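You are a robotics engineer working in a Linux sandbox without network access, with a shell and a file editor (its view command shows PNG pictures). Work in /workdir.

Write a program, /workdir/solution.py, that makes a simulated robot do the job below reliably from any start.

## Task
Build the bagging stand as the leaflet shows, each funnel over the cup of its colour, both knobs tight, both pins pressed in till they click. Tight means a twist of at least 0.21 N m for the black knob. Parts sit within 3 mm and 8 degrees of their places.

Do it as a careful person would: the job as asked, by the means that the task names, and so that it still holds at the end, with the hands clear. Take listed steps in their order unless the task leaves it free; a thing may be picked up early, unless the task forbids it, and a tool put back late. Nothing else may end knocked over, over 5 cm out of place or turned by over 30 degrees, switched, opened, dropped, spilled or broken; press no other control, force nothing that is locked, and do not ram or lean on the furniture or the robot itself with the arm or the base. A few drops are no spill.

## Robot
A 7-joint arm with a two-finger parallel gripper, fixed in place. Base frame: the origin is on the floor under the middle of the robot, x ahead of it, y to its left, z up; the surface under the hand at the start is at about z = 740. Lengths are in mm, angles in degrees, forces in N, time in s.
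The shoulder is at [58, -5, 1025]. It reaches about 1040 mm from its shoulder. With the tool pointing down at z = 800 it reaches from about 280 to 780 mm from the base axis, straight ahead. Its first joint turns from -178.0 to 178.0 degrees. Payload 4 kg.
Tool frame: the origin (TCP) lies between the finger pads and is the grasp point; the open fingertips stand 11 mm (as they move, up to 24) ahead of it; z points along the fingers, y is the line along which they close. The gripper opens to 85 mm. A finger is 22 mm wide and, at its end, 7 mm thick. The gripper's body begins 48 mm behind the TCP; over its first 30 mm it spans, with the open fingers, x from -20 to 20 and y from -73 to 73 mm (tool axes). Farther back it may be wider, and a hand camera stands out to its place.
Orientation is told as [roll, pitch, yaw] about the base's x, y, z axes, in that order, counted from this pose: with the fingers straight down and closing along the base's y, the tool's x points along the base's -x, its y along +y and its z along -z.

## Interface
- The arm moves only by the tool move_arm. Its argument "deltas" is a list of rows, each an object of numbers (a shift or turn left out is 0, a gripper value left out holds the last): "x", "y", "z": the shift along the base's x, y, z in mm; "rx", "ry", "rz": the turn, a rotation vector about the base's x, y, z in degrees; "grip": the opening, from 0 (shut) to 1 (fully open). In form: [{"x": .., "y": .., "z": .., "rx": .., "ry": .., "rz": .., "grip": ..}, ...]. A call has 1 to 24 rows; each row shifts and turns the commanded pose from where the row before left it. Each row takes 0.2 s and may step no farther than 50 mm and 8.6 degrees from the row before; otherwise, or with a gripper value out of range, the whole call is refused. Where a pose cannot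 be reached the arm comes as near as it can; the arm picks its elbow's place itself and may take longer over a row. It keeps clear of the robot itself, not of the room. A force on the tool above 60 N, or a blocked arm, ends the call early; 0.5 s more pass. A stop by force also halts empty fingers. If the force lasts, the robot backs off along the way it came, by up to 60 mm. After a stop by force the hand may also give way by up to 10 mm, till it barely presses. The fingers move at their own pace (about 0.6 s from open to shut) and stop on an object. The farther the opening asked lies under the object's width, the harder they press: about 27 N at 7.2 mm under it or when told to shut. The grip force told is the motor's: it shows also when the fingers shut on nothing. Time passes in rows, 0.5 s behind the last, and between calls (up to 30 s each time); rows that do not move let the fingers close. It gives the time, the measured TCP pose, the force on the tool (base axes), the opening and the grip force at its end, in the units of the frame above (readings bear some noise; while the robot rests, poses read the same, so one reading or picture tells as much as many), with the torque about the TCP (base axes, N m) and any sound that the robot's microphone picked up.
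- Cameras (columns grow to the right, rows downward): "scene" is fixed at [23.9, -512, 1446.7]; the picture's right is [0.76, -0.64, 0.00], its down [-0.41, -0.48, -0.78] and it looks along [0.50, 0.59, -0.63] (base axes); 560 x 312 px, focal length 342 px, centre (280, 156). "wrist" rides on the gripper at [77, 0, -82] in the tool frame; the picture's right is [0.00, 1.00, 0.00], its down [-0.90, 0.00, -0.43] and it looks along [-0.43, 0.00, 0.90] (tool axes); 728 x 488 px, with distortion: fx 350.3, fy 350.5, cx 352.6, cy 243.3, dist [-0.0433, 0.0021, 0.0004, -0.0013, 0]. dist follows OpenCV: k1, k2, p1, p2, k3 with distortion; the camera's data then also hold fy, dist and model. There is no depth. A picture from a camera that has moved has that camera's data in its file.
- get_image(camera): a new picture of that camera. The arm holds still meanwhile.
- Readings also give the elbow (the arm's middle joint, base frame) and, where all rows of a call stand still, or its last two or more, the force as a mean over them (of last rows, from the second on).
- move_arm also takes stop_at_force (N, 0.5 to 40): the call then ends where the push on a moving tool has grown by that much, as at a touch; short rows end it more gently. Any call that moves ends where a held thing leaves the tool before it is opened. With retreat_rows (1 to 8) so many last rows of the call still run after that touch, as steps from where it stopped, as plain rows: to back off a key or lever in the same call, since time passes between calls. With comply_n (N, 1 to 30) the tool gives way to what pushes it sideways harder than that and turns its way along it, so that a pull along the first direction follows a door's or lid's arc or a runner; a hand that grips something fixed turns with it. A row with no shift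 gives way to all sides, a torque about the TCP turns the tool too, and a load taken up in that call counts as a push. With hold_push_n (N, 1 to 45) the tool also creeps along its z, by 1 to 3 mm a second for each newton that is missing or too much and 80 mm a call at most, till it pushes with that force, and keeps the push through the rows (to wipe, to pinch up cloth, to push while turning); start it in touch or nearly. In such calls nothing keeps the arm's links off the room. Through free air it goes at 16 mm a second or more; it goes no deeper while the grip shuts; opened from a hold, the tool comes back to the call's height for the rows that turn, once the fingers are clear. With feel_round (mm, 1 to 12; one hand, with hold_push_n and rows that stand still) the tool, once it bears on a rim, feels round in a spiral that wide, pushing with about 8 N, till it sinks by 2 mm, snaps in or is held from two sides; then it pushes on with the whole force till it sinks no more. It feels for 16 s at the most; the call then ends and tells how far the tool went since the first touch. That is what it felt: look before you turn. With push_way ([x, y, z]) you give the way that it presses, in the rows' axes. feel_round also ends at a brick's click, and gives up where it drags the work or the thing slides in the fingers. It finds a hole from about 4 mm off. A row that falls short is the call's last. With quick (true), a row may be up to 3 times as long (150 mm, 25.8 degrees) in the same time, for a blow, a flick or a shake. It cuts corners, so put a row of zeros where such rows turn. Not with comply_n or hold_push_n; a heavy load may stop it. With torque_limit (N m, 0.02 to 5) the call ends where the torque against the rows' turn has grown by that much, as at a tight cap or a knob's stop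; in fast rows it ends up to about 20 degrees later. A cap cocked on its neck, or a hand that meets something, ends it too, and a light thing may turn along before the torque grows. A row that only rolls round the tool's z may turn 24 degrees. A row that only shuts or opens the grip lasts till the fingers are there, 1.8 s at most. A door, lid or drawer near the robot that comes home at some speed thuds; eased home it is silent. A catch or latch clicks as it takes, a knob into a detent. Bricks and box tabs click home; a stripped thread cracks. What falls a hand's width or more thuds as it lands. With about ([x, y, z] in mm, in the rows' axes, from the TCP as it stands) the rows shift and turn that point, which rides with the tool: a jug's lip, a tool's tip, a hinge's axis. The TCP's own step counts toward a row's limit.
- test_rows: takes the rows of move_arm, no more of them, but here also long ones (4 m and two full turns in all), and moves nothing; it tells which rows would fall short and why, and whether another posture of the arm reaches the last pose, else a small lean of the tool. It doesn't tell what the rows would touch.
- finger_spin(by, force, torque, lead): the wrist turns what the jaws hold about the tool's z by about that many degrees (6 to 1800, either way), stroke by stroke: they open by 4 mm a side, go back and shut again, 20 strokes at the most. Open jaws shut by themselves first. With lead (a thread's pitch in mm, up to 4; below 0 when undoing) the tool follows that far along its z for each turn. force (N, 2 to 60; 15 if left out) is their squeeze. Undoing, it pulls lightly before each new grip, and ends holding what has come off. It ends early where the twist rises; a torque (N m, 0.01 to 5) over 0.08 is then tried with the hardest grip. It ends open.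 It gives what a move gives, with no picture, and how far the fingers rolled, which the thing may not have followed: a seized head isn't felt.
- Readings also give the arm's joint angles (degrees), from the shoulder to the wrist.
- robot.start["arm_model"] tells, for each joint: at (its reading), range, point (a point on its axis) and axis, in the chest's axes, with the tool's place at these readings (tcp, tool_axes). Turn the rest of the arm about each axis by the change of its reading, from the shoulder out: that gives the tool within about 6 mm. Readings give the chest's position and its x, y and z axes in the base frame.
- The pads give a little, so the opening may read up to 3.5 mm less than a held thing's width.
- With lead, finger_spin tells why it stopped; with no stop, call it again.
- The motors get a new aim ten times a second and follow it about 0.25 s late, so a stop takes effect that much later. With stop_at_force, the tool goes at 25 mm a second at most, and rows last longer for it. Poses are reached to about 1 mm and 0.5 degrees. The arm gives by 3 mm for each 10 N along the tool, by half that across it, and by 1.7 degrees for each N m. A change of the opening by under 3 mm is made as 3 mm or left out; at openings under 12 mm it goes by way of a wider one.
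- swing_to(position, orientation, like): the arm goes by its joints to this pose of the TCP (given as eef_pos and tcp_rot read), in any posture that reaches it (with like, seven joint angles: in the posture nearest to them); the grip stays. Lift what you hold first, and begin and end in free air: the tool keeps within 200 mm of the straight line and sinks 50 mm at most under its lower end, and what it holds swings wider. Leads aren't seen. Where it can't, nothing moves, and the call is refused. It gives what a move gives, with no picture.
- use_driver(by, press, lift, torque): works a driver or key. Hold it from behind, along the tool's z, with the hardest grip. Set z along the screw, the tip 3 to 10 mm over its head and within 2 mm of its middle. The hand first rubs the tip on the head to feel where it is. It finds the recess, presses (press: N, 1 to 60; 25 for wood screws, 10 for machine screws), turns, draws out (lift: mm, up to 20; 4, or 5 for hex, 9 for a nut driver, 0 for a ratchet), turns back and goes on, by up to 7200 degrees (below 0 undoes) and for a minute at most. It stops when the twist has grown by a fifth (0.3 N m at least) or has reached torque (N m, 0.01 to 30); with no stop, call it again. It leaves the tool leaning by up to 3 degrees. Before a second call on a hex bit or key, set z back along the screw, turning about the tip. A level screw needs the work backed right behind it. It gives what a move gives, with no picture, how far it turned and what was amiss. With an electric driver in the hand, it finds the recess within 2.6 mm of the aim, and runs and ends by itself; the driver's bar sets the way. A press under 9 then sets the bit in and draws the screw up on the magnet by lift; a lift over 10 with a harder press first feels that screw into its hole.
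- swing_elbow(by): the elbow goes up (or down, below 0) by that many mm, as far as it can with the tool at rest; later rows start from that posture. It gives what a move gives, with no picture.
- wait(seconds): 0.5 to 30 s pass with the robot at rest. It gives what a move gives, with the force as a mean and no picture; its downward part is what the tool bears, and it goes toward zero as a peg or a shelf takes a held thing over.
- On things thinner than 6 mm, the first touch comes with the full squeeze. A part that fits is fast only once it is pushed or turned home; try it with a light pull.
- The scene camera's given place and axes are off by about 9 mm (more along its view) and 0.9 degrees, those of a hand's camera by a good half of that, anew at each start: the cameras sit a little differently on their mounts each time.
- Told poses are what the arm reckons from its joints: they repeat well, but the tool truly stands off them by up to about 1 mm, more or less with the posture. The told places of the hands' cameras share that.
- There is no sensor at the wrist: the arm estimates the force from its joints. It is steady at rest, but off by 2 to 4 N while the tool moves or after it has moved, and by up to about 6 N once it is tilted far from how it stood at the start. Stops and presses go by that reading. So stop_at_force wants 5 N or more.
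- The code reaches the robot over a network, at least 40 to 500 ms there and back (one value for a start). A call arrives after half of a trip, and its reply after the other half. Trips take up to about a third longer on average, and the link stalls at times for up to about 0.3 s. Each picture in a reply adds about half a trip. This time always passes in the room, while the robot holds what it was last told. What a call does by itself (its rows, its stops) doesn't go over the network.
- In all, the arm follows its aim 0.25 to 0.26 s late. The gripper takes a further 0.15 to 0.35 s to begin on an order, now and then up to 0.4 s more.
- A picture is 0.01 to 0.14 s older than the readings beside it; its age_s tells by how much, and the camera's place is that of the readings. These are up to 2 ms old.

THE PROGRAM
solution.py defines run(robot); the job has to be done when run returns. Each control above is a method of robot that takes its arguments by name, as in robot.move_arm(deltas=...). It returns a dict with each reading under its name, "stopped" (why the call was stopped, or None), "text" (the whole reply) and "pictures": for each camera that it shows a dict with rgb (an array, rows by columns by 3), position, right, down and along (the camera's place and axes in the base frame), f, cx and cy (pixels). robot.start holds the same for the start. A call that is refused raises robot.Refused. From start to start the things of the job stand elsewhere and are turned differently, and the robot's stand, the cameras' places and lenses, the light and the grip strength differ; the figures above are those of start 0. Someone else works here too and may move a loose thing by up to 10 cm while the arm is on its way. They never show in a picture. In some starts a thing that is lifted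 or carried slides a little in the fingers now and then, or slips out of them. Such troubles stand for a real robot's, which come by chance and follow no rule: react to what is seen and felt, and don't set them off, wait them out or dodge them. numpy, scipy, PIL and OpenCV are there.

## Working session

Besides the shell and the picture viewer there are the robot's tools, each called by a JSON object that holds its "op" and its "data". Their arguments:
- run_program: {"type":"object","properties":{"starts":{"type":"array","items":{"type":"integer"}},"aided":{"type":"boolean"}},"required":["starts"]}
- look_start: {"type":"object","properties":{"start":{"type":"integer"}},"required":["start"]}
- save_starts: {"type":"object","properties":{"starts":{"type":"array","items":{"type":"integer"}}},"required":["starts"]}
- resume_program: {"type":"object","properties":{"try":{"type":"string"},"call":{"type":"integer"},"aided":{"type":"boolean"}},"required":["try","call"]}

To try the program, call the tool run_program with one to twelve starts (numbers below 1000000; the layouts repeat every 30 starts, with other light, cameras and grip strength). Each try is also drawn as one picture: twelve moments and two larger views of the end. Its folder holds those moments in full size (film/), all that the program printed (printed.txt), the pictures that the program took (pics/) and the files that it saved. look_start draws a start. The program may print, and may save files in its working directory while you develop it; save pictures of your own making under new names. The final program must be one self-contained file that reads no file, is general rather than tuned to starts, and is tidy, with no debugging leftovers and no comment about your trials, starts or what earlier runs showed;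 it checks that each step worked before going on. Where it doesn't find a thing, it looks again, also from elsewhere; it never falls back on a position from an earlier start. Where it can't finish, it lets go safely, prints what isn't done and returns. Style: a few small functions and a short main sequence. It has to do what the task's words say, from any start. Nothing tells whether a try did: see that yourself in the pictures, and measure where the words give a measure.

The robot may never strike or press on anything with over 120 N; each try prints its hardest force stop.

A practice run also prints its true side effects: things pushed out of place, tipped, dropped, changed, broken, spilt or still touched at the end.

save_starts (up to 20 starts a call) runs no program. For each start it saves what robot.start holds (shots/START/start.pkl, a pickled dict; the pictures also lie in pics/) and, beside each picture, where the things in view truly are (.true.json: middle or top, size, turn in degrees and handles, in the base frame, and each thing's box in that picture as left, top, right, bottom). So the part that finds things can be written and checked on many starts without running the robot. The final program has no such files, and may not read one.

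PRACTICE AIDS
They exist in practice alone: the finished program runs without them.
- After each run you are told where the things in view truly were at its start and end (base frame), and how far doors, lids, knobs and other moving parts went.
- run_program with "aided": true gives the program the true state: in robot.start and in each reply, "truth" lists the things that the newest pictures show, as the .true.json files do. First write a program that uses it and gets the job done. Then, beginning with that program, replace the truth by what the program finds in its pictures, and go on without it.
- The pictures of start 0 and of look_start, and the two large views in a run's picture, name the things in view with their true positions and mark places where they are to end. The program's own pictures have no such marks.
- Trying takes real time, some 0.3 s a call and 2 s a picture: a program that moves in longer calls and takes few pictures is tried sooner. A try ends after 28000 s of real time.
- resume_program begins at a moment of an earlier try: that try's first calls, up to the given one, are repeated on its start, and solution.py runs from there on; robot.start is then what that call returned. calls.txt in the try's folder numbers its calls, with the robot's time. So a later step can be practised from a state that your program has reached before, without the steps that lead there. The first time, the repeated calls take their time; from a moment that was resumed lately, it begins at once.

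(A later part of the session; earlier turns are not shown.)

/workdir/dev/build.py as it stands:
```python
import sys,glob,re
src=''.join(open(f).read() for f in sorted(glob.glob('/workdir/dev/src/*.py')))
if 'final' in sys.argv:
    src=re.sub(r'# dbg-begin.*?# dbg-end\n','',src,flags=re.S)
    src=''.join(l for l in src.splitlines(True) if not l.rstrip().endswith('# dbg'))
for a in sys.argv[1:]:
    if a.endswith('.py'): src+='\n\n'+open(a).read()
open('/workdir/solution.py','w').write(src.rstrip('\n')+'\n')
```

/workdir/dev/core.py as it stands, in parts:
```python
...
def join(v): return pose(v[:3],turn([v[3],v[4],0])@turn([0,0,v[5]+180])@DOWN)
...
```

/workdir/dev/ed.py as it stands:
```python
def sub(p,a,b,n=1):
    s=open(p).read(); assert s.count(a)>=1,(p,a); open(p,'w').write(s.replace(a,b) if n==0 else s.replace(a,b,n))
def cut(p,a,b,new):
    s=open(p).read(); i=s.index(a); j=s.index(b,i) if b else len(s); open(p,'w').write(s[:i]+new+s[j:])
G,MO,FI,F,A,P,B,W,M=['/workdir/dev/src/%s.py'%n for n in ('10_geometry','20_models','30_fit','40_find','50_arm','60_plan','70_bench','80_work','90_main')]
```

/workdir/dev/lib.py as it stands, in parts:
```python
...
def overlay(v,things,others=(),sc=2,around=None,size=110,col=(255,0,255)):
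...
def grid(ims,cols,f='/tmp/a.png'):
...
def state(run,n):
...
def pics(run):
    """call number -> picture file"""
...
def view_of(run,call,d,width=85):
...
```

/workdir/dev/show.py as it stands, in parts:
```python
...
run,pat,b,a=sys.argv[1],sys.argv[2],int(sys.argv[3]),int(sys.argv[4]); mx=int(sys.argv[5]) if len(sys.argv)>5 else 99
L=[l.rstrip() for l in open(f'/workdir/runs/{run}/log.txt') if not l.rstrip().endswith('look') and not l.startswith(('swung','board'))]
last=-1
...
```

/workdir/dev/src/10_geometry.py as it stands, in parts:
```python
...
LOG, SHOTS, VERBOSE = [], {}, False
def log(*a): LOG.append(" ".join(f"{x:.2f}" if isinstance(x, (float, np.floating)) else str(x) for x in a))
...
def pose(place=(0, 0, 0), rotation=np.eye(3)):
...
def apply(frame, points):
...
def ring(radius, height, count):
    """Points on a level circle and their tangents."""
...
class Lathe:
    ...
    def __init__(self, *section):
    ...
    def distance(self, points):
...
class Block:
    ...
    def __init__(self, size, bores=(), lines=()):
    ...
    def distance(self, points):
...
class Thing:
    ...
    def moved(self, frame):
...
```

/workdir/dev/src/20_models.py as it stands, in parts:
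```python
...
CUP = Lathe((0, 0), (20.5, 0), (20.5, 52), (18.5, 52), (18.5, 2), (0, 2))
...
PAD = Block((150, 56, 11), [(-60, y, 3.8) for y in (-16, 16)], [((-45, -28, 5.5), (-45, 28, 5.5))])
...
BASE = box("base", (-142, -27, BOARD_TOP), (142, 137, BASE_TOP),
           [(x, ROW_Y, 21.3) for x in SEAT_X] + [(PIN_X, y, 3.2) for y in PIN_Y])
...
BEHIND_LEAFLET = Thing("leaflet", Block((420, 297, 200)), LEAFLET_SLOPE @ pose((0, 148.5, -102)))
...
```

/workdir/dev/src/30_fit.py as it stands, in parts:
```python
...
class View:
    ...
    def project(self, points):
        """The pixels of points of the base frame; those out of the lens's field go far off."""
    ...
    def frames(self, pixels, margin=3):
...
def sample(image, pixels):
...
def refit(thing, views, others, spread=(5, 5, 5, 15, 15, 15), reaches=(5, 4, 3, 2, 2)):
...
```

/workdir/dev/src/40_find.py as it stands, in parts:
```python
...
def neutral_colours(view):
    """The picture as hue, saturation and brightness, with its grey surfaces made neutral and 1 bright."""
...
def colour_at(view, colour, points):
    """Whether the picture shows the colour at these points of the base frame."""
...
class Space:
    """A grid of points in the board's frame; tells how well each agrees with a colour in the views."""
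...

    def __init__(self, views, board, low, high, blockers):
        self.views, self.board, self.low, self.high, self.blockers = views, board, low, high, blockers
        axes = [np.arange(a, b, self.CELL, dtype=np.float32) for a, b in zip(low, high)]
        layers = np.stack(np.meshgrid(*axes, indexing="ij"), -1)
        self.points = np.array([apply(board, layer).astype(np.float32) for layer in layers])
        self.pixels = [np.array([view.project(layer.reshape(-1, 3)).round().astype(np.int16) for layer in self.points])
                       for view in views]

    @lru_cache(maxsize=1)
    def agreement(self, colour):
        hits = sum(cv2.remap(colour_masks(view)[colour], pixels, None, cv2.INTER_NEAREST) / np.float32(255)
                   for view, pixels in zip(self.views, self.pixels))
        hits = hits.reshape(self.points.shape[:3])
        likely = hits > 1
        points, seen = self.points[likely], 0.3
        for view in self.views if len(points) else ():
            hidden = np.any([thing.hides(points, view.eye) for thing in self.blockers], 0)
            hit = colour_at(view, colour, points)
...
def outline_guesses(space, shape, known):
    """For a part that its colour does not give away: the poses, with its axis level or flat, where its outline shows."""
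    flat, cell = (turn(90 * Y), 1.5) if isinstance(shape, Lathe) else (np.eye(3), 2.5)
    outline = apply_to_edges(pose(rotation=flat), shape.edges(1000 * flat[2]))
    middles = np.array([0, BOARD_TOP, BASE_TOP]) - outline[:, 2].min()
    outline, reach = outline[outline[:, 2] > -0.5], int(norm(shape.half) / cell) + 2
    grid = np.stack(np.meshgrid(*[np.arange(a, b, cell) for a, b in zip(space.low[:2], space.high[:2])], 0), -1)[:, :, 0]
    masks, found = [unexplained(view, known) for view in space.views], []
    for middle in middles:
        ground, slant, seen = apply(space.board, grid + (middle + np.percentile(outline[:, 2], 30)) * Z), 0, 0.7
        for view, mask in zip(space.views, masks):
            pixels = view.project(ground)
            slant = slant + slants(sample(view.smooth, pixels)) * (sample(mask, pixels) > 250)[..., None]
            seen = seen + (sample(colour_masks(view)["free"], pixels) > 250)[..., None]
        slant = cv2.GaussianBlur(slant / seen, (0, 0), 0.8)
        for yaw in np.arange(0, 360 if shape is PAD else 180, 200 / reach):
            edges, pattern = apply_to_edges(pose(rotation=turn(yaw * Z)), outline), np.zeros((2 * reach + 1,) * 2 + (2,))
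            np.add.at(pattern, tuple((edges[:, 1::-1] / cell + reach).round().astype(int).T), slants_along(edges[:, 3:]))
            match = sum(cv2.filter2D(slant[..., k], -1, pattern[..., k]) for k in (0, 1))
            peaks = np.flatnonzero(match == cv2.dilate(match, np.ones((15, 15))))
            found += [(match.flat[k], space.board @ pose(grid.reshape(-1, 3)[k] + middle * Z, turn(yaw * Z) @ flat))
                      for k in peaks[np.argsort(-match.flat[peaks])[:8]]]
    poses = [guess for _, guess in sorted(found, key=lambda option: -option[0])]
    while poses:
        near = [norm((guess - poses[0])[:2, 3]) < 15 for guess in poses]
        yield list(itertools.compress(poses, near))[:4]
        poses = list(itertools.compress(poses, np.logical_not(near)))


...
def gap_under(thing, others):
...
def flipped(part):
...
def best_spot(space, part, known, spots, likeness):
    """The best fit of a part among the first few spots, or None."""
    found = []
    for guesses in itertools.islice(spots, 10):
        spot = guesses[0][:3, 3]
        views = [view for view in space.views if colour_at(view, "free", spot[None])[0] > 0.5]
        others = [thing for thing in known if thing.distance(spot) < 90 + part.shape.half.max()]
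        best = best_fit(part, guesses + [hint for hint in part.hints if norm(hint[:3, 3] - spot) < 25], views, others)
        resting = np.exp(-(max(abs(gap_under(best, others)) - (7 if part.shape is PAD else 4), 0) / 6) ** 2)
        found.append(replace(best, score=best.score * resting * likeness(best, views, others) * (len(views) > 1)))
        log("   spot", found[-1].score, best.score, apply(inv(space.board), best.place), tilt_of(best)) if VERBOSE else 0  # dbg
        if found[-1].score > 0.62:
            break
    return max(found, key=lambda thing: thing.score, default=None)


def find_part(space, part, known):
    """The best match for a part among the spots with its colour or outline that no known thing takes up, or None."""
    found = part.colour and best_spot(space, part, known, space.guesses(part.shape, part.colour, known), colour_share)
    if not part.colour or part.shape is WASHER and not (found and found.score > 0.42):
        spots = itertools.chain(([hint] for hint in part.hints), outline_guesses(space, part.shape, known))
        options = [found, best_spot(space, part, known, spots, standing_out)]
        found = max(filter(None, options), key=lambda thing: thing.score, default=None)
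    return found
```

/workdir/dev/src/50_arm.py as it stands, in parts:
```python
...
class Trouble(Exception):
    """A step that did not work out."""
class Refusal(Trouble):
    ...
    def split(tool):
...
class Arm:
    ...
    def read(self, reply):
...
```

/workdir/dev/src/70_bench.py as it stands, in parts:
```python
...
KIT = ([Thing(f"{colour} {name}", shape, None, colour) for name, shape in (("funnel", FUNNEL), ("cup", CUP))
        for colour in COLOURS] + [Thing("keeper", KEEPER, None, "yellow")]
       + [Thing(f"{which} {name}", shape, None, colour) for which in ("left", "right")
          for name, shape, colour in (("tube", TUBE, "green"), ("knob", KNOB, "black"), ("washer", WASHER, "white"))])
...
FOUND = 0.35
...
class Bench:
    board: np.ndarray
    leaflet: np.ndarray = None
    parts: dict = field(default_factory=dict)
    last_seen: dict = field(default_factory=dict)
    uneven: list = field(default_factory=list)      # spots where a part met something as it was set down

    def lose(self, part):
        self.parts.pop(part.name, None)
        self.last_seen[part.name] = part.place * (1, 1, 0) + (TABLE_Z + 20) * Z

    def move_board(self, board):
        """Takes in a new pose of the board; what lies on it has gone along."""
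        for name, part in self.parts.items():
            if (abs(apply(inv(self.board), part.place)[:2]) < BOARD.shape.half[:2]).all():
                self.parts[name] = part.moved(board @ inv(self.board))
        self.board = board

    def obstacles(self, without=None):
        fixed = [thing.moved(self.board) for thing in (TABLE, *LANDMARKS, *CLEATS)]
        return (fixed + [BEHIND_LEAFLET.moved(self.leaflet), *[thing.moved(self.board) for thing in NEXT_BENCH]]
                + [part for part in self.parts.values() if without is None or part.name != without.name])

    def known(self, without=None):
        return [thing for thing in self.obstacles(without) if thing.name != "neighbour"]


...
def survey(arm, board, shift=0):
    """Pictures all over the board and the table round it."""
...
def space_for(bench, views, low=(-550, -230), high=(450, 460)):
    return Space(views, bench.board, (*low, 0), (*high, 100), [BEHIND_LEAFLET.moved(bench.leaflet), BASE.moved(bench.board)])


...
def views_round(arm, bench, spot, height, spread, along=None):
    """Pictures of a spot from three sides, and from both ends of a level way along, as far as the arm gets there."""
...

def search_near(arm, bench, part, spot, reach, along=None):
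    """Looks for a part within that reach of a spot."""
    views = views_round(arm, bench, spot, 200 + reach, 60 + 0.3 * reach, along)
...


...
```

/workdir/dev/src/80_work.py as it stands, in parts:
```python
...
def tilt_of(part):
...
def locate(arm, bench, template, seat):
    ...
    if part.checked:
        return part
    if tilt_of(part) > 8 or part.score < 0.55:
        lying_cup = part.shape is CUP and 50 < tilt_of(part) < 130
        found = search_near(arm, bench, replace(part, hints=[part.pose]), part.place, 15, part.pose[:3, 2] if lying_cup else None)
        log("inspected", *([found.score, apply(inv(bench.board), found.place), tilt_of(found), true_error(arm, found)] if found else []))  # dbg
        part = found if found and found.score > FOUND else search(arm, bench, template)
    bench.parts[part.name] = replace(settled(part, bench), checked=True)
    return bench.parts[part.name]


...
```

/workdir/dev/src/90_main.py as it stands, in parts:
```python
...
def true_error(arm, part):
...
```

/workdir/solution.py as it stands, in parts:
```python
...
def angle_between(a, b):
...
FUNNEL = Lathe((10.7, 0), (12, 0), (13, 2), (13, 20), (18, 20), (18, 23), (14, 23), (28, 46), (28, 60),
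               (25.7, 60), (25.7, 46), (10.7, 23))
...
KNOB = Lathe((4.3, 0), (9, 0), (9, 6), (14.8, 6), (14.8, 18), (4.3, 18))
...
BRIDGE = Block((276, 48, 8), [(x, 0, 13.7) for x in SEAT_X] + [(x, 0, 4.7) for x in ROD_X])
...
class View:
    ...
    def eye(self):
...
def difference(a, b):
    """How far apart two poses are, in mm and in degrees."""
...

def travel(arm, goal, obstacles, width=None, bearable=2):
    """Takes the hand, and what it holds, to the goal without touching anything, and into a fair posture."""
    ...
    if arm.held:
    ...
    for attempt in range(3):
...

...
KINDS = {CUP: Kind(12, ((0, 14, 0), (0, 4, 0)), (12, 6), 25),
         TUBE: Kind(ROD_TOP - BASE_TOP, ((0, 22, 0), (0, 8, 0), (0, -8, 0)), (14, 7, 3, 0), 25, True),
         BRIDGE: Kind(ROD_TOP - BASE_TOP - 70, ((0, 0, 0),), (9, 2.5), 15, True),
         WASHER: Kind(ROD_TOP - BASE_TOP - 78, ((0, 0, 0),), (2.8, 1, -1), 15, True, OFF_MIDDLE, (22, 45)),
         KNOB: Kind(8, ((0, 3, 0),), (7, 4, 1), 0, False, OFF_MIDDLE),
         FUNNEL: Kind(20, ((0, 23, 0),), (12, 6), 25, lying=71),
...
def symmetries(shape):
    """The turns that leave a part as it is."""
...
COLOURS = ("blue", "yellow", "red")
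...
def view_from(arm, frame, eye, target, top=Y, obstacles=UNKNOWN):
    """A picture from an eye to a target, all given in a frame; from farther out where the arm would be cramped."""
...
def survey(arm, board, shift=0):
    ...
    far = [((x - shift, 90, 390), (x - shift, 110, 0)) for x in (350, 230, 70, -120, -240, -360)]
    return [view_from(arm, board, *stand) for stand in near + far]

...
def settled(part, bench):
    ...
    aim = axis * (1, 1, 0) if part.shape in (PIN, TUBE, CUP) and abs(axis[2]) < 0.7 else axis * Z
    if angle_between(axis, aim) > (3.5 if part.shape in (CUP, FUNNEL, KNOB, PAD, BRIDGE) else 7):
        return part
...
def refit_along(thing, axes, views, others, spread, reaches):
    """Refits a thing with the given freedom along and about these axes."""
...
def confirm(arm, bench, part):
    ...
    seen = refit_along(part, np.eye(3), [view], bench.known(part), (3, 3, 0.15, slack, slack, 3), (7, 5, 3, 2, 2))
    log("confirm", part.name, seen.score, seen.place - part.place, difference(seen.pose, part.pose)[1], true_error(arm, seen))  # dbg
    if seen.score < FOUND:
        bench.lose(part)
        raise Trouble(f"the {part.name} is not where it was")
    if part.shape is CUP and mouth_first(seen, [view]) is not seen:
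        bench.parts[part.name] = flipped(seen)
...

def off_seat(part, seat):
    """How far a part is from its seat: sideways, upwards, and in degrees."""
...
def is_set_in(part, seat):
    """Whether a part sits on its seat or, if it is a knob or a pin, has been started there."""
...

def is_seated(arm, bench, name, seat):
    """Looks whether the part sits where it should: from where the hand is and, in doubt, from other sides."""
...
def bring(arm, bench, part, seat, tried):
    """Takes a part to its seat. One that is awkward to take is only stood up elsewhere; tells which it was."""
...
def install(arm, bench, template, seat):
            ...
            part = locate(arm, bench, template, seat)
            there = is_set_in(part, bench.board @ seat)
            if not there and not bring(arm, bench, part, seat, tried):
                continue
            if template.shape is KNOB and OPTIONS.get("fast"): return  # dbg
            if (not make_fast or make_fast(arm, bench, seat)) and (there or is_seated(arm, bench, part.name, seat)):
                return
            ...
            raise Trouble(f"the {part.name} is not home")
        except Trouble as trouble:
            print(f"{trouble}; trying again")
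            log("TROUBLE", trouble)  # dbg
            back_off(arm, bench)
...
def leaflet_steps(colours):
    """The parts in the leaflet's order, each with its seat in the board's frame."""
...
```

```bash
cd /workdir; cat > /tmp/e.py <<'E'
exec(open('/workdir/dev/ed.py').read())
sub(F,'''    def __init__(self, views, board, low, high, blockers):
        self.views, self.board, self.low, self.high, self.blockers = views, board, low, high, blockers
''','''    def __init__(self, views, board, low, high, blockers, false_leads):
        self.views, self.board, self.low, self.high, self.blockers = views, board, low, high, blockers
        self.false_leads = false_leads
''')
sub(F,'''    @lru_cache(maxsize=1)
    def agreement''','''    def merit(self, thing):
        """A find's score, halved for each time that a close look found nothing there."""
        return thing.score * 0.5 ** sum(norm(thing.place - lead) < 15 for lead in self.false_leads)

    @lru_cache(maxsize=1)
    def agreement''')
sub(F,'''        if found[-1].score > 0.62:
            break
    return max(found, key=lambda thing: thing.score, default=None)''','''        if space.merit(found[-1]) > 0.62:
            break
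    return max(found, key=space.merit, default=None)''')
sub(F,'not (found and found.score > 0.42):','not (found and space.merit(found) > 0.42):')
sub(F,'found = max(filter(None, options), key=lambda thing: thing.score, default=None)','found = max(filter(None, options), key=space.merit, default=None)')
sub(F,'''        slant = cv2.GaussianBlur(slant / seen, (0, 0), 0.8)
''','''        slant = cv2.GaussianBlur(slant / seen, (0, 0), 0.8)
        open_air = space.blockers[0].distance(apply(space.board, grid + middle * Z)) > shape.half.min()
''')
sub(F,'''            match = sum(cv2.filter2D(slant[..., k], -1, pattern[..., k]) for k in (0, 1))
''','''            match = sum(cv2.filter2D(slant[..., k], -1, pattern[..., k]) for k in (0, 1)) * open_air
''')
sub(F,'''        resting = np.exp(-(max(abs(gap_under(best, others)) - (7 if part.shape is PAD else 4), 0) / 6) ** 2)
''','''        gap = gap_under(best, [thing for thing in others if thing.name != "leaflet"])
        resting = np.exp(-(max(abs(gap) - (7 if part.shape is PAD else 4), 0) / 6) ** 2)
''')
sub(B,'''    uneven: list = field(default_factory=list)      # spots where a part met something as it was set down
''','''    uneven: list = field(default_factory=list)          # spots where a part met something as it was set down
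    false_leads: list = field(default_factory=list)     # spots where a part seemed to be, but was not
''')
sub(B,'''    return Space(views, bench.board, (*low, 0), (*high, 100), [BEHIND_LEAFLET.moved(bench.leaflet), BASE.moved(bench.board)])''',
'''    blockers = [BEHIND_LEAFLET.moved(bench.leaflet), BASE.moved(bench.board)]
    return Space(views, bench.board, (*low, 0), (*high, 100), blockers, bench.false_leads)''')
cut(B,'def search_near(',None,'''def space_near(arm, bench, part, spot, reach, along=None):
    """Looks at all the room in which a part lies if it is within that reach of a spot."""
    views = views_round(arm, bench, spot, 200 + reach, 60 + 0.3 * reach, along)
    if len(views) < 2:
        raise Trouble(f"there is no room to look at the {part.name}")
    middle, margin = apply(inv(bench.board), spot)[:2], reach + max(45, part.shape.half.max())
    return space_for(bench, views, middle - margin, middle + margin)


def search(arm, bench, part):
    """The likeliest place of a part that is not known: round where it was last seen first, then all over."""
    def spaces():
        if part.name in bench.last_seen:
            with suppress(Trouble):
                yield space_near(arm, bench, part, bench.last_seen[part.name], 130)
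        for shift in (0, 45):
            yield space_for(bench, survey(arm, bench.board, shift))

    best, merit = None, 0.1
    for space in spaces():
        found = find_part(space, part, bench.known())
        log("search", part.name, len(space.views), *([found.score, apply(inv(bench.board), found.place)] if found else []))  # dbg
        if found and space.merit(found) > merit:
            best, merit = found, space.merit(found)
        if merit > FOUND:
            break
    if not best:
        raise Trouble(f"the {part.name} was not found")
    bench.parts[part.name] = best
    return best


def inspect(arm, bench, part):
    """The pose of a part as pictures from close by show it."""
    lying_cup = part.shape is CUP and abs(part.pose[2, 2]) < 0.65
    space = space_near(arm, bench, part, part.place, 15, part.pose[:3, 2] if lying_cup else None)
    found = find_part(space, replace(part, hints=[part.pose]), bench.known(part))
    log("inspected", *([found.score, apply(inv(bench.board), found.place), tilt_of(found), true_error(arm, found)] if found else []))  # dbg
    if not found or found.score < FOUND:
        bench.false_leads.append(part.place)
        bench.lose(part)
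        raise Trouble(f"the {part.name} is not where it seemed to be")
    return found
''')
cut(W,'''    if tilt_of(part) > 8 or part.score < 0.55:''','''    bench.parts[part.name] = replace(settled''','''    if tilt_of(part) > 8 or part.score < 0.55:
        part = inspect(arm, bench, part)
''')
E
python /tmp/e.py; python /tmp/t.py
```

```text
[353.9  254.35  11.49]
   spot 0.72 0.72 [355.04 254.67  10.99] 87.11
-> 0.7196024284165782 [355.04 254.67  10.99] 87.11347575545918 2.371415853500366
   spot 0.32 0.49 [352.79 253.92  11.25] 36.63
   spot 0.43 0.45 [451.08 162.89  11.47] 75.85
   spot 0.32 0.35 [450.65 220.44  17.41] 66.02
   spot 0.55 0.55 [356.12 255.37  10.34] 80.20
   spot 0.44 0.44 [ 54.18 213.81  14.9 ] 89.99
   spot 0.48 0.48 [179.22 215.92  13.93] 89.52
-> 0.5540028406166617 [356.12 255.37  10.34] 80.20472609044788 10.090993642807007
   spot 0.30 0.52 [352.24 253.64  12.11] 36.69
   spot 0.28 0.40 [353.27 254.56   7.73] 26.47
   spot 0.32 0.42 [450.4  220.    18.48] 55.37
   spot 0.43 0.45 [451.91 163.01  11.73] 70.69
   spot 0.54 0.54 [356.38 255.91  11.61] 71.74
   spot 0.28 0.37 [450.53 192.22  18.38] 55.37
   spot 0.47 0.67 [-183.19  212.08   19.2 ] 72.75
-> 0.5424359693354389 [356.38 255.91  11.61] 71.73573326668723 10.68332052230835
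   spot 0.70 0.70 [353.89 253.63  11.18] 86.02
-> 0.6953363994773879 [353.89 253.63  11.18] 86.02021427255046 0.5846281051635742
False 5.99004470017527 -45 41.020350827204304 45.00363960165389 0.003698159121701841 9.411412000656128
```

```bash
cd /workdir; python dev/show.py 029_start166 "TROUBLE" 5 9 | cut -c1-125 | grep -v "^#.*look" | head -60
```

```text
..
#180 [410.2 129.6 817.2] [ 2 32 -25 118 23 35 47] 64.50 t=365/506
#181 [410.6 129.3 777.3] [ 5 37 -21 119 27 28 44] 64.50 t=368/508
#182 [410 128.8 777.5] [ 5 37 -21 119 27 28 44] 48.10 t=370/512
#183 [410.3 129 803.1] [ 3 34 -24 118 24 33 46] 48.10 t=371/515
#184 [412.5 129 900.3] [ -4 23 -31 111 16 50 54] 3.60 t=372/517 stopped in row 4: the held thing left the tool; the commande
TROUBLE stopped on the way: stopped in row 4: the held thing left the tool; the commanded pose is now the measured one
#185 [412.5 129.3 900.4] [ -4 23 -31 111 16 50 54] 54.80 t=374/518
#186 [412.3 130 940.3] [ -5 20 -33 107 13 57 57] 54.80 t=375/519
#187 [338.6 177.9 984.5] [ 24 -0 -37 131 46 47 -72] 84.80 t=379/521
#189 [403.1 128.1 987 ] [ 9 0 -13 121 2 40 -5] 84.80 t=382/524
#191 [378.7 50 984.4] [ 20 -7 37 136 -42 40 62] 84.80 t=384/527
search bridge None 0.59 [ 0.62 -97.27 27 ]
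plan bridge True 0.90 64 leans 0.00 0.00
#193 [411.9 131.1 833.3] [ 34 28 18 118 -14 37 83] 64.00 t=396/543
confirm bridge 0.27 [-0.43 -0.87 -0.11] 0.77 | truth [ 0.5 -0.6 -4.2] tilt 2
TROUBLE the bridge is not where it was
#195 [411.5 130.9 872.6] [ 35 23 20 115 -11 44 80] 64.00 t=397/545
#196 [339.1 178.6 984.4] [ 95 -2 32 133 48 48 -73] 84.80 t=401/547
#198 [404.8 128.2 987.3] [112 -14 80 123 27 44 -30] 84.80 t=403/549
#200 [379.4 49.6 984 ] [ 83 -42 64 137 38 35 -28] 84.80 t=405/551
search bridge None 0.57 [ 0.82 -96.83 26.75]
plan bridge True 0.94 64 leans 12.00 12.00
#202 [414.1 142.6 825.7] [167 -52 113 113 60 70 6] 64.00 t=417/567
#203 [414.5 142.6 925.9] [162 -43 104 106 48 80 15] 64.00 t=418/568
straighten [162 -43 104 106 48 80 15] [ 30 22 0 104 12 61 52] 0 0 45
..
#280 [ 529.6 -129 817.2] [-16 39 -0 96 0 44 0] 46.00 t=561/858
#281 [ 530 -128.6 777.4] [-16 43 0 98 0 39 0] 46.00 t=563/860
#282 [ 530.1 -128.6 777.6] [-16 43 0 98 0 39 0] 28.80 t=565/865
#283 [ 530 -128.6 801.3] [-16 41 0 97 0 42 0] 28.80 t=568/870
#284 [562.4 34.5 925.7] [ 0 32 -6 86 4 62 -3] 0.00 t=570/874 stopped in row 9: the held thing left the tool; the commande thu
TROUBLE stopped on the way: stopped in row 9: the held thing left the tool; the commanded pose is now the measured one
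#285 [562.3 34.5 925.6] [ 0 32 -6 86 4 62 -3] 36.80 t=572/875
#286 [562.2 34.1 965.3] [ 0 30 -6 82 3 68 -2] 36.80 t=572/876
#287 [502.2 98.9 985 ] [ 40 11 11 118 43 36 -53] 85.30 t=574/877
#289 [554.2 34.2 988.5] [ -6 17 -12 101 5 44 -5] 85.30 t=576/879
#291 [511.3 -36.3 985 ] [-58 15 -43 117 -29 31 39] 85.30 t=578/880
search left knob None 0.78 [174.1 37.14 18.46]
plan left knob True 1.13 46 leans 0.00 0.00
#293 [549.4 -40.5 822.2] [-22 43 -28 94 24 49 57] 46.00 t=584/885
confirm left knob 0.80 [-0.24 -1.48 -0.04] 0.09 | truth [0.2 0.3 0.4] tilt 0
```

```bash
cd /workdir; cat > /tmp/e.py <<'E'
exec(open('/workdir/dev/ed.py').read())
sub(A,'width=None, bearable=2)','width=None, bearable=1.3)')
sub(W,'''    if angle_between(axis, aim) > (3.5 if part.shape in (CUP, FUNNEL, KNOB, PAD, BRIDGE) else 7):''',
'''    if angle_between(axis, aim) > {BRIDGE: 1.2, PAD: 2.5, CUP: 3.5, FUNNEL: 3.5, KNOB: 3.5}.get(part.shape, 7):''')
sub(W,'''    log("confirm", part.name''','''    if seen.score < FOUND:
        loose = refit_along(part, np.eye(3), [view], bench.known(part), (4, 4, 2, 3, 3, 5), (12, 9, 7, 5, 3, 2, 2))
        seen = loose if loose.score > 0.55 else seen
    log("confirm", part.name''')
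cut(W,'def off_seat(','def is_seated(','''def is_near(part, seat, play=0):
    """Whether a part sits on its seat, or up to that much above it."""
    way = part.place - seat[:3, 3]
    angles = [difference(part.pose, seat @ turned)[1] for turned in symmetries(part.shape)]
    angle = tilt_of(part) if isinstance(part.shape, Lathe) else min(angles)
    return norm(way - np.clip(way[2], 0, play) * Z) < 2.8 + play / 8 and angle < 6 + play / 2


''')
sub(W,'''            there = is_set_in(part, bench.board @ seat)
            if not there and not bring(arm, bench, part, seat, tried):
''','''            home = is_near(part, bench.board @ seat)
            started = make_fast and is_near(part, bench.board @ seat, KINDS[part.shape].entry)
            if not (home or started or bring(arm, bench, part, seat, tried)):
''')
sub(W,'and (there or is_seated(','and (home or is_seated(')
sub(W,'''        except Trouble as trouble:
            print(f"{trouble}; trying again")
            log("TROUBLE", trouble)  # dbg''','''        except (Trouble, ValueError, cv2.error) as trouble:
            print(f"{trouble}; trying again")
            log("TROUBLE", trouble, "" if isinstance(trouble, Trouble) else traceback.format_exc())  # dbg''')
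sub(B,'''    return [view_from(arm, board, *stand) for stand in near + far]''','''    views = []
    for stand in near + far:
        with suppress(Trouble):
            views.append(view_from(arm, board, *stand))
    return views''')
E
python /tmp/e.py; echo 'dict(fast=True)' > options.txt; python dev/build.py; python -m pyflakes solution.py 2>/dev/null | head; python - <<'E'
exec(open('/workdir/dev/lib.py').read())
d,bench=state('029_start154',16)
for part,seat in leaflet_steps(COLOURS):
    p=bench.parts[part.name]; s=bench.board@seat; print(part.name,is_near(p,s),is_near(p.moved(pose(7*Z)),s),is_near(p.moved(pose(7*Z)),s,8),end='; ')
E
```

```text
blue cup True False True; yellow cup True False True; red cup True False True; left tube True False True; right tube True False True; bridge True False True; left washer True False True; right washer True False True; left knob True False True; right knob True False True; blue funnel True False True; yellow funnel True False True; red funnel True False True; far pin True False True; near pin True False True; pad True False True; keeper False False False; 
```

{"op": "run_program", "data": {"starts": [153,156,158,159], "aided": true}}

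```text
start 153: the program ran to its end; ended at 1359 s after 865 calls; force stops 0; side effects: none; picture: runs/030_start153/film.png
truly, at the start (base frame, mm): funnel bridge middle [339.0, 240.0, 765.0], turned -45.0 degrees; blue catch cup middle [190.0, 278.0, 770.0], turned -48.0 degrees; blue stand funnel middle [338.0, 662.0, 770.0], turned -139.0 degrees; yellow catch cup middle [350.0, 541.0, 777.0], turned -45.0 degrees; yellow stand funnel middle [123.0, 373.0, 779.0], turned -130.0 degrees; red catch cup middle [223.0, 414.0, 777.0], turned -45.0 degrees; red stand funnel middle [20.0, 523.0, 761.0], turned 43.0 degrees; spacer tube middle [762.0, 325.0, 775.0], turned -114.0 degrees; thick washer middle [665.0, 166.0, 753.0], turned 106.0 degrees; spacer tube middle [853.0, 275.0, 775.0], turned -176.0 degrees; thick washer middle [721.0, 117.0, 753.0], turned 57.0 degrees; bag pad middle [516.0, 50.0, 762.0], turned -45.0 degrees; brass keeper bar middle [636.0, 33.0, 755.0], turned 124.0 degrees; black knob middle [744.0, 262.0, 749.0], turned 5.0 degrees; black knob middle [513.0, 163.0, 758.0], turned 59.0 degrees; bag pin middle [706.0, 199.0, 777.0], turned -45.0 degrees
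truly, at the end (base frame, mm): funnel bridge middle [479.0, 380.0, 839.0], turned -45.0 degrees; blue catch cup middle [428.0, 431.0, 779.0], turned -114.0 degrees; blue stand funnel middle [427.0, 431.0, 853.0], turned -115.0 degrees; yellow catch cup middle [479.0, 381.0, 779.0], turned -68.0 degrees; yellow stand funnel middle [479.0, 380.0, 853.0], turned 138.0 degrees; red catch cup middle [530.0, 330.0, 779.0], turned -125.0 degrees; red stand funnel middle [530.0, 329.0, 853.0], turned -124.0 degrees; spacer tube middle [391.0, 468.0, 800.0], turned -106.0 degrees; thick washer middle [391.0, 468.0, 847.0], turned 168.0 degrees; spacer tube middle [567.0, 293.0, 800.0], turned -167.0 degrees; bag pad middle [418.0, 320.0, 770.0], turned -45.0 degrees; brass keeper bar middle [636.0, 33.0, 755.0], turned 124.0 degrees; black knob middle [567.0, 293.0, 867.0], turned -99.0 degrees; black knob middle [391.0, 468.0, 867.0], turned 37.0 degrees; bag pin middle [387.0, 373.0, 779.0], turned -17.0 degrees; bag pin middle [365.0, 351.0, 779.0], turned 30.0 degrees
the red funnel did not go in; trying again
the red funnel is not where it was; trying again
the keeper is not where it seemed to be; trying again
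the keeper is not where it seemed to be; trying again
the keeper is not where it seemed to be; trying again
the keeper is not where it seemed to be; trying again
the keeper was not found; trying again
the keeper is not where it seemed to be; trying again
the keeper was not found; trying again
the keeper was not found; trying again
the keeper was not found; trying again
the keeper was not found; trying again
Stopped: the keeper could not be fitted. Not fitted: keeper.

start 156: the program ran to its end; ended at 796 s after 432 calls; force stops 0; side effects: none; picture: runs/030_start156/film.png
truly, at the start (base frame, mm): funnel bridge middle [269.0, 311.0, 765.0], turned -45.0 degrees; blue catch cup middle [216.0, 548.0, 777.0], turned -45.0 degrees; blue stand funnel middle [242.0, 767.0, 770.0], turned -69.0 degrees; yellow catch cup middle [291.0, 707.0, 766.0], turned -44.0 degrees; yellow stand funnel middle [13.0, 611.0, 761.0], turned -64.0 degrees; red catch cup middle [261.0, 208.0, 770.0], turned 173.0 degrees; red stand funnel middle [63.0, 442.0, 779.0], turned 156.0 degrees; spacer tube middle [650.0, 357.0, 749.0], turned -47.0 degrees; thick washer middle [678.0, 206.0, 753.0], turned -26.0 degrees; spacer tube middle [683.0, 326.0, 749.0], turned 135.0 degrees; thick washer middle [465.0, 493.0, 749.0], turned -37.0 degrees; bag pad middle [445.0, 120.0, 762.0], turned -45.0 degrees; brass keeper bar middle [564.0, 117.0, 755.0], turned -23.0 degrees; black knob middle [776.0, 392.0, 749.0], turned -139.0 degrees; black knob middle [512.0, 146.0, 758.0], turned -153.0 degrees; bag pin middle [635.0, 270.0, 777.0], turned -45.0 degrees
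truly, at the end (base frame, mm): funnel bridge middle [409.0, 451.0, 839.0], turned -45.0 degrees; blue catch cup middle [358.0, 502.0, 779.0], turned -12.0 degrees; blue stand funnel middle [358.0, 502.0, 853.0], turned -50.0 degrees; yellow catch cup middle [408.0, 452.0, 779.0], turned -65.0 degrees; yellow stand funnel middle [408.0, 452.0, 853.0], turned -105.0 degrees; red catch cup middle [459.0, 400.0, 779.0], turned -126.0 degrees; red stand funnel middle [460.0, 400.0, 853.0], turned 76.0 degrees; spacer tube middle [496.0, 363.0, 800.0], turned 46.0 degrees; thick washer middle [496.0, 364.0, 847.0], turned 145.0 degrees; spacer tube middle [321.0, 539.0, 800.0], turned -180.0 degrees; thick washer middle [321.0, 539.0, 847.0], turned -65.0 degrees; bag pad middle [347.0, 391.0, 770.0], turned -45.0 degrees; brass keeper bar middle [306.0, 432.0, 782.0], turned 135.0 degrees; black knob middle [496.0, 363.0, 867.0], turned 53.0 degrees; black knob middle [321.0, 539.0, 867.0], turned 155.0 degrees; bag pin middle [317.0, 444.0, 779.0], turned -15.0 degrees
stopped on the way: stopped in row 17: the held thing left the tool; the commanded pose is now the measured one; trying again
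stopped on the way: stopped in row 7: the held thing left the tool; the commanded pose is now the measured one; trying again
The stand is built.

start 158: the program ran to its end; ended at 203 s after 72 calls; force stops 0; side effects: none; picture: runs/030_start158/film.png
truly, at the start (base frame, mm): funnel bridge middle [360.0, 130.0, 765.0], turned -90.0 degrees; blue catch cup middle [341.0, 548.0, 760.0], turned 12.0 degrees; blue stand funnel middle [661.0, 468.0, 770.0], turned 129.0 degrees; yellow catch cup middle [580.0, 335.0, 777.0], turned -90.0 degrees; yellow stand funnel middle [483.0, 388.0, 779.0], turned -106.0 degrees; red catch cup middle [309.0, 336.0, 775.0], turned 133.0 degrees; red stand funnel middle [501.0, 548.0, 761.0], turned 122.0 degrees; spacer tube middle [607.0, -37.0, 784.0], turned 110.0 degrees; thick washer middle [735.0, -242.0, 744.0], turned 45.0 degrees; spacer tube middle [538.0, -137.0, 784.0], turned 109.0 degrees; bag pad middle [350.0, -130.0, 762.0], turned -90.0 degrees; brass keeper bar middle [454.0, -255.0, 751.0], turned 54.0 degrees; black knob middle [556.0, -44.0, 758.0], turned -7.0 degrees; black knob middle [418.0, -142.0, 758.0], turned -98.0 degrees; bag pin middle [590.0, -158.0, 777.0], turned -90.0 degrees; bag pin middle [590.0, -202.0, 777.0], turned -90.0 degrees
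truly, at the end (base frame, mm): funnel bridge middle [360.0, 130.0, 765.0], turned -90.0 degrees; blue catch cup middle [481.0, 61.0, 791.0], turned -6.0 degrees; blue stand funnel middle [661.0, 468.0, 770.0], turned 129.0 degrees; yellow catch cup middle [580.0, 335.0, 777.0], turned -90.0 degrees; yellow stand funnel middle [483.0, 388.0, 779.0], turned -106.0 degrees; red catch cup middle [309.0, 336.0, 775.0], turned 133.0 degrees; red stand funnel middle [501.0, 548.0, 761.0], turned 122.0 degrees; spacer tube middle [607.0, -37.0, 784.0], turned 110.0 degrees; thick washer middle [735.0, -242.0, 744.0], turned 45.0 degrees; spacer tube middle [538.0, -137.0, 784.0], turned 109.0 degrees; thick washer middle [727.0, -131.0, 744.0], turned 14.0 degrees; bag pad middle [350.0, -130.0, 762.0], turned -90.0 degrees; brass keeper bar middle [454.0, -255.0, 751.0], turned 54.0 degrees; black knob middle [556.0, -44.0, 758.0], turned -7.0 degrees; black knob middle [418.0, -142.0, 758.0], turned -98.0 degrees; bag pin middle [590.0, -158.0, 777.0], turned -90.0 degrees
the blue cup lies the other way round; trying again
found no way to take the blue cup; trying again
found no way to take the blue cup; trying again
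found no way to take the blue cup; trying again
found no way to take the blue cup; trying again
found no way to take the blue cup; trying again
found no way to take the blue cup; trying again
found no way to take the blue cup; trying again
found no way to take the blue cup; trying again
Stopped: the blue cup could not be fitted. Not fitted: blue cup, yellow cup, red cup, left tube, right tube, bridge, left washer, right washer, left knob, right knob, blue funnel, yellow funnel, red funnel, far pin, near pin, pad, keeper.

start 159: the program ran to its end; ended at 673 s after 335 calls; force stops 0; side effects: none; picture: runs/030_start159/film.png
truly, at the start (base frame, mm): funnel bridge middle [360.0, 130.0, 765.0], turned -90.0 degrees; blue catch cup middle [490.0, 335.0, 777.0], turned -90.0 degrees; blue stand funnel middle [675.0, 447.0, 770.0], turned 122.0 degrees; yellow catch cup middle [580.0, 335.0, 777.0], turned -90.0 degrees; yellow stand funnel middle [376.0, 475.0, 779.0], turned -64.0 degrees; red catch cup middle [330.0, 343.0, 775.0], turned 82.0 degrees; red stand funnel middle [482.0, 470.0, 780.0], turned -124.0 degrees; spacer tube middle [654.0, 176.0, 757.0], turned -86.0 degrees; thick washer middle [634.0, -64.0, 744.0], turned 124.0 degrees; spacer tube middle [750.0, -215.0, 775.0], turned -71.0 degrees; thick washer middle [669.0, -173.0, 744.0], turned -124.0 degrees; bag pad middle [350.0, -130.0, 762.0], turned -90.0 degrees; brass keeper bar middle [424.0, -149.0, 755.0], turned 161.0 degrees; black knob middle [544.0, -76.0, 758.0], turned 73.0 degrees; black knob middle [452.0, -237.0, 758.0], turned -31.0 degrees; bag pin middle [590.0, -158.0, 777.0], turned -90.0 degrees
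truly, at the end (base frame, mm): funnel bridge middle [557.0, 132.0, 839.0], turned -90.0 degrees; blue catch cup middle [557.0, 203.0, 779.0], turned -61.0 degrees; blue stand funnel middle [557.0, 204.0, 853.0], turned 140.0 degrees; yellow catch cup middle [558.0, 131.0, 779.0], turned -104.0 degrees; yellow stand funnel middle [557.0, 131.0, 853.0], turned -67.0 degrees; red catch cup middle [558.0, 59.0, 779.0], turned 83.0 degrees; red stand funnel middle [558.0, 59.0, 853.0], turned -135.0 degrees; thick washer middle [557.0, 255.0, 847.0], turned -23.0 degrees; spacer tube middle [557.0, 255.0, 800.0], turned -22.0 degrees; bag pad middle [471.0, 132.0, 770.0], turned -90.0 degrees; brass keeper bar middle [471.0, 191.0, 782.0], turned -90.0 degrees; black knob middle [556.0, 255.0, 867.0], turned 67.0 degrees; bag pin middle [487.0, 191.0, 779.0], turned -60.0 degrees; bag pin middle [455.0, 191.0, 779.0], turned -30.0 degrees; bagging stand work board middle [460.0, 130.0, 755.0], turned -90.0 degrees; stand base middle [515.0, 131.0, 806.0], turned -90.0 degrees
The stand is built.
```

```bash
cd /workdir
grep -E "keeper|^inspected" runs/030_start153/log.txt | cut -c1-130 | tail -32 | head -20; python dev/show.py 030_start153 "TROUBLE the red funnel did" 34 1 F | grep -v "^#" ; echo; grep -vE "^#|^swung|^board" runs/030_start158/log.txt | cut -c1-150 | sed -n '17,40p'
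```

```text
inspected 0.33 [358.18 -38.27  15.14] 1.15 | truth [ 0.1 -0.1  1.1] tilt 0
TROUBLE the keeper is not where it seemed to be 
search keeper 3 0.37 [357.89 -37.49  14.75]
search keeper 11 0.08 [-33.15  97.86  71.19]
search keeper 11 0.12 [360.48 -62.77  15.12]
inspected
TROUBLE the keeper is not where it seemed to be 
search keeper 3
search keeper 11 0.09 [-33.59  73.36  73.27]
search keeper 11 0.51 [358.28 -37.64  15.3 ]
TROUBLE the keeper was not found 
search keeper 3
search keeper 11 0.10 [360.01 -17.37  18.32]
search keeper 11 0.10 [363.13 -12.73  16.96]
inspected 0.10 [362.44 -23.31  12.47] 79.49 | truth [-13.5  -7.7   3.8] tilt 0
TROUBLE the keeper is not where it seemed to be 
search keeper 3 0.45 [358.13 -37.71  15.17]
search keeper 11 0.53 [358.34 -37.48  15.12]
search keeper 11 0.53 [358.21 -37.58  15.35]
TROUBLE the keeper was not found 

right washer 0.61 [261.76 267.1    4.2 ] 1.78
=== state0 at call 30 time 45.00 real 95
straighten [ 74.  56. -13.  43.  30.  80. -26.] [  3.  27. -49. 129.  28.  -7. -18.] 0 0 45
hollow [0.09]
hollow [0.14]
hollow [0.1]
hollow [0.16]
hollow [0.1]
hollow [0.16]
hollow [0.1]
hollow [0.16]
hollow [0.1]
hollow [0.16]
inspected 0.52 [-417.69 -119.54   19.88] 89.22 | truth [ 0.7 -0.2 -0.4] tilt 90
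plan blue cup False 4.45 57 leans 45.37 45.00
confirm blue cup 0.45 [ 0.79 -0.08 -0.22] 1.58 | truth [-0.1 -0.1 -0.9] tilt 90
straighten [  6.  52. -68. 103.  50.  21.  14.] [ 27.  53.  14.  61.  11. 107.  30.] 24 0 45
held 0.72 [-1.16 -0.07  0.26] [-0.01 -0.2   0.09] | truth [-0.5  0.5 -1.1] tilt 179
set down at -1.80
plan blue cup True 0.04 57 leans 0.00 0.00
confirm blue cup 0.59 [-0.65  1.1  -2.67] 1.45 | truth [ 1.4 -0.6  2.2] tilt 180
TROUBLE the blue cup lies the other way round 
TROUBLE found no way to take the blue cup 
TROUBLE found no way to take the blue cup Traceback (most recent call last):
  File "/workdir/dev/show.py", line 2, in <module>
    run,pat,b,a=sys.argv[1],sys.argv[2],int(sys.argv[3]),int(sys.argv[4]); mx=int(sys.argv[5]) if len(sys.argv)>5 else 99
                                                                              ~~~^^^^^^^^^^^^^
ValueError: invalid literal for int() with base 10: 'F'
```

```bash
cd /workdir; grep -E "^keeper|state16" runs/030_start153/log.txt; sed -n '/state16/,$p' runs/030_start153/log.txt | grep -E "^inspected|^search|look" | head -14 | cut -c1-110 | tr '\n' ';'; echo; python dev/show.py 030_start153 "TROUBLE the red funnel did" 48 8 | grep -v "^#"; cat > /tmp/t.py <<'E'
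exec(open('/workdir/dev/lib.py').read())
def looks(run,after):
    L=open(f'runs/{run}/log.txt').read().split('\n'); i0=[i for i,l in enumerate(L) if after in l][0]
    return [int(l.split()[0][1:]) for l in L[i0:] if l.endswith(' look')]
ims=[]
run='030_start153'; d,bench=state(run,16); spot=np.array([636,33,755.])
for c in looks(run,'state16')[:6]:
    v=view_of(run,c,d); im=overlay(v,[],sc=2,around=spot,size=120); cv2.putText(im,f'{c} {norm(v.eye-spot):.0f}',(3,14),0,.5,(255,0,255)); ims.append(im)
run='030_start158'; d,bench=state(run,0); spot=np.array([341,548,760.])
for c in looks(run,'state0')[:6]:
    v=view_of(run,c,d); im=overlay(v,[],sc=1.5,around=spot,size=160); cv2.putText(im,f'{c} {norm(v.eye-spot):.0f}',(3,14),0,.5,(255,0,255)); ims.append(im)
grid(ims,6)
E
python /tmp/t.py; sed -n '/^def looks/,/^ims/p' /tmp/t.py | head -3 >> dev/lib.py
```

```text
keeper 0.34 [360.74 -37.22  12.03] 87.42
=== state16 at call 345 time 644.90 real 1407
#347 look;#349 look;#351 look;#353 look;#355 look;#357 look;#359 look;#361 look;#363 look;#365 look;#367 look;search keeper 11 0.37 [361.34 -38.32  12.5 ];#369 look;#371 look;
..
seated? yellow funnel 0.82 [-0.21 0.59 -0.62] 0.22 | truth [0.8 0.6 0.8] tilt 0
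=== state12 at call 223 time 410.10 real 603
inspected 0.60 [-424.49 -127.75 21.54] 71.26 | truth [0.8 1 0.3] tilt 71
plan red funnel True 4.72 72 leans 47.63 24.00
confirm red funnel 0.81 [ 2.11 0.38 -0.01] 0.65 | truth [-1.3 0.7 0.3] tilt 71
held 0.14 [ 0.33 -0.45 -0.16] [ 0.01 -0.76 0.05] | truth [ 1.2 18.5 -2.8] tilt 13
lowered to 24.44
felt {} 24.34 None
felt {'feel_round': 3} 22.84 [-0.5, -2.0, -1.4]
held 0.32 [5.34 0.16 4.76] [ 0.02 -15.41 0.06] | truth [0.3 9.7 1 ] tilt 6
held 0.32 [6.35 0.27 4.2 ] [ -0.01 -13.14 0.04] | truth [ 0.4 9.5 -0.1] tilt 6
lowered to 22.86
felt {} 22.76 None
felt {'feel_round': 3} 21.96 [2.3, -2.2, -0.7]
held 0.34 [ 2.01 -0.07 5.43] [ 0.05 -21.46 0.09] | truth [ 0.6 10.6 2.1] tilt 1
held 0.10 [-0.53 0.3 -0.81] [-0.01 -0.87 -0.07] | truth [-0.2 14.8 -2.4] tilt 0
lowered to 22.17
felt {} 21.97 None
felt {'feel_round': 3} 21.67 [2.2, -1.0, -0.1]
TROUBLE the red funnel did not go in
held 0.33 [2.28 0.04 4.41] [ 0.04 -22.38 0.05] | truth [5.4 9.6 1.3] tilt 1
set down at -0.84
```

View /tmp/a.png

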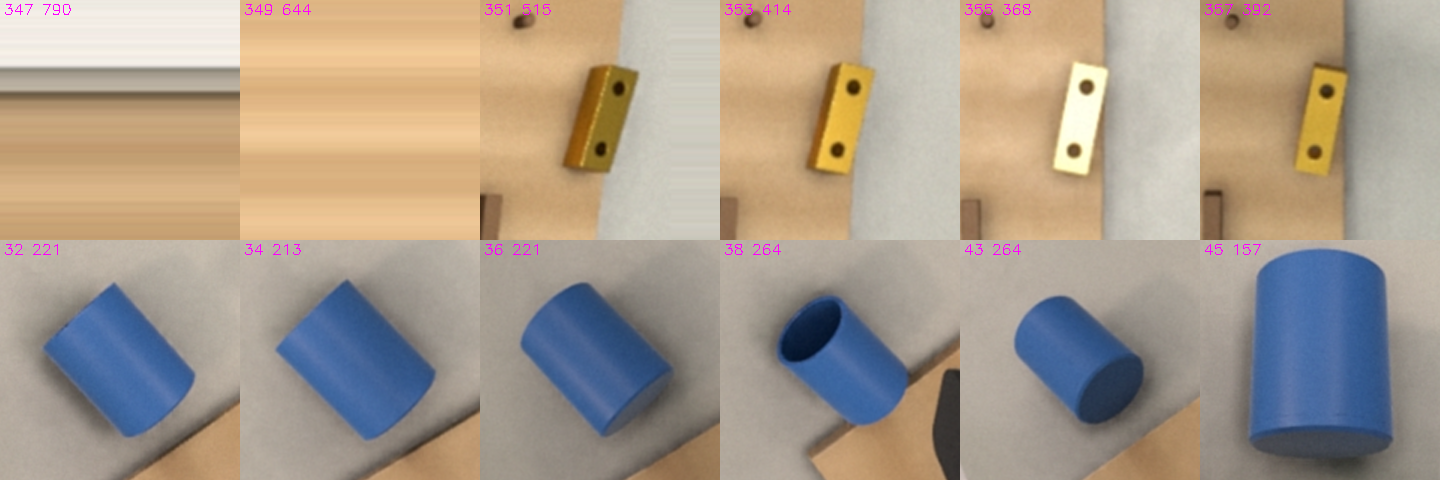

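```bash
cd /workdir; cat > /tmp/t.py <<'E'
exec(open('/workdir/dev/lib.py').read())
import re
# all cup views: for every cup pose known right (from truth axis unknown) -> use crops + stats
rows=[]; ims=[]
def stats(view,end):
    rim=apply(end.pose,ring(19.5,26,24)[:,:3]); disc_=apply(end.pose,np.vstack([ring(r,26,24)[:,:3] for r in (4,8,12,15)]))
    a=np.log(sample(view.smooth,view.project(rim[None])).max(2)+10).ravel(); b=np.log(sample(view.smooth,view.project(disc_[None])).max(2)+10).ravel()
    return np.median(a)-np.percentile(b,20), np.percentile(b,90)-np.percentile(b,10)
for run in sorted(_g.glob('/workdir/runs/0[23]*')):
    run=run.split('/')[-1]
    if not os.path.exists(f'runs/{run}/shots.pkl') or not os.path.exists(f'runs/{run}/state0.pkl') or not os.path.exists(f'runs/{run}/state3.pkl') and '158' not in run: continue
    if int(run[:3])<25: continue
    d,bench=state(run,0); P=pics(run)
    L=open(f'runs/{run}/log.txt').read().split('\n'); calls=[]
    for l in L:
        if 'state3' in l: break
        if l.endswith(' look'): calls.append(int(l.split()[0][1:]))
    for name in [c+' cup' for c in COLOURS]:
        p=bench.parts.get(name)
        if p is None: continue
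        V=[v for v in (view_of(run,c,d) for c in calls if c in P) if v.frames(v.project(p.place),25)]
        V=[v for v in V if refit(p,[v],[],(3,3,3,5,5,5),(5,3,2)).score>.42]
        if not V: continue
        p=refit(p,V,[],(3,3,3,5,5,5),(5,3,2))
        for k,end in enumerate((p,flipped(p))):
            s=[(round(angle_between(v.eye-apply(end.pose,26*Z),end.pose[:3,2])),*np.round(stats(v,end),2)) for v in V if angle_between(v.eye-apply(end.pose,26*Z),end.pose[:3,2])<72 and colour_at(v,'free',apply(end.pose,ring(19.5,26,24)[:,:3])).mean()>.8]
            if s: rows.append((run,name,k,round(tilt_of(end)),s))
up=np.array([x for r in rows if r[3]<30 for x in r[4]]); print('upright n',len(up),'rim-dark pct',np.percentile(up[:,1],(0,2,10,50)),'spread',np.percentile(up[:,2],(0,2,10,50)))
for r in rows:
    if r[3]>=30: print(r[:4],' '.join(f'{a}:{b:.2f}/{c:.2f}' for a,b,c in r[4]))
E
python /tmp/t.py; python - <<'E'
exec(open('/workdir/dev/lib.py').read())
VERBOSE=True
run='030_start153'; d,bench=state(run,16); part=[p for p in KIT if p.name=='keeper'][0]; C=looks(run,'state16')
V=[view_of(run,c,d) for c in C[11:14]]; mid=np.array([358,-38]); f=find_part(space_for(bench,V,mid-60,mid+60),part,bench.known()); print(LOG)
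spot=np.array([636,33,761.])
ims=[]
for v in V+[view_of(run,c,d) for c in C[3:6]]:
    u=v.project(spot); print(v.smooth[int(u[1]),int(u[0])].round(),neutral_colours(v)[int(u[1]),int(u[0])],end=' | ')
    ims.append(overlay(v,[],sc=1.5,around=spot,size=140))
grid(ims,6)
E
```

```text
upright n 298 rim-dark pct [0.45 0.61 0.72 0.98] spread [0.1  0.12 0.19 0.31]
('027_start130', 'red cup', 0, 90) 59:0.68/0.34 53:0.70/0.38
('027_start130', 'red cup', 1, 90) 55:0.27/0.22 59:0.23/0.21 58:0.20/0.20
('029_start166', 'red cup', 0, 90) 64:0.76/0.37 66:0.58/0.50
('029_start166', 'red cup', 1, 90) 58:0.22/0.26 60:0.23/0.24 56:0.20/0.18
('030_start158', 'blue cup', 0, 91) 59:0.62/0.49
('030_start158', 'blue cup', 1, 89) 50:0.31/0.21 56:0.24/0.19 57:0.17/0.14
['   spot 0.21 0.54 [359.68 -38.59  12.63] 80.49']
[253. 206.  79.] [43.85  0.66  1.37] | [253. 233.  99.] [52.67  0.58  1.28] | [254. 254. 193.] [65.07  0.19  1.27] | [230. 180.  64.] [43.28  0.7   1.26] | [253. 255. 235.] [143.22   0.02   1.4 ] | [206. 165.  59.] [43.93  0.69  1.09] | 
```

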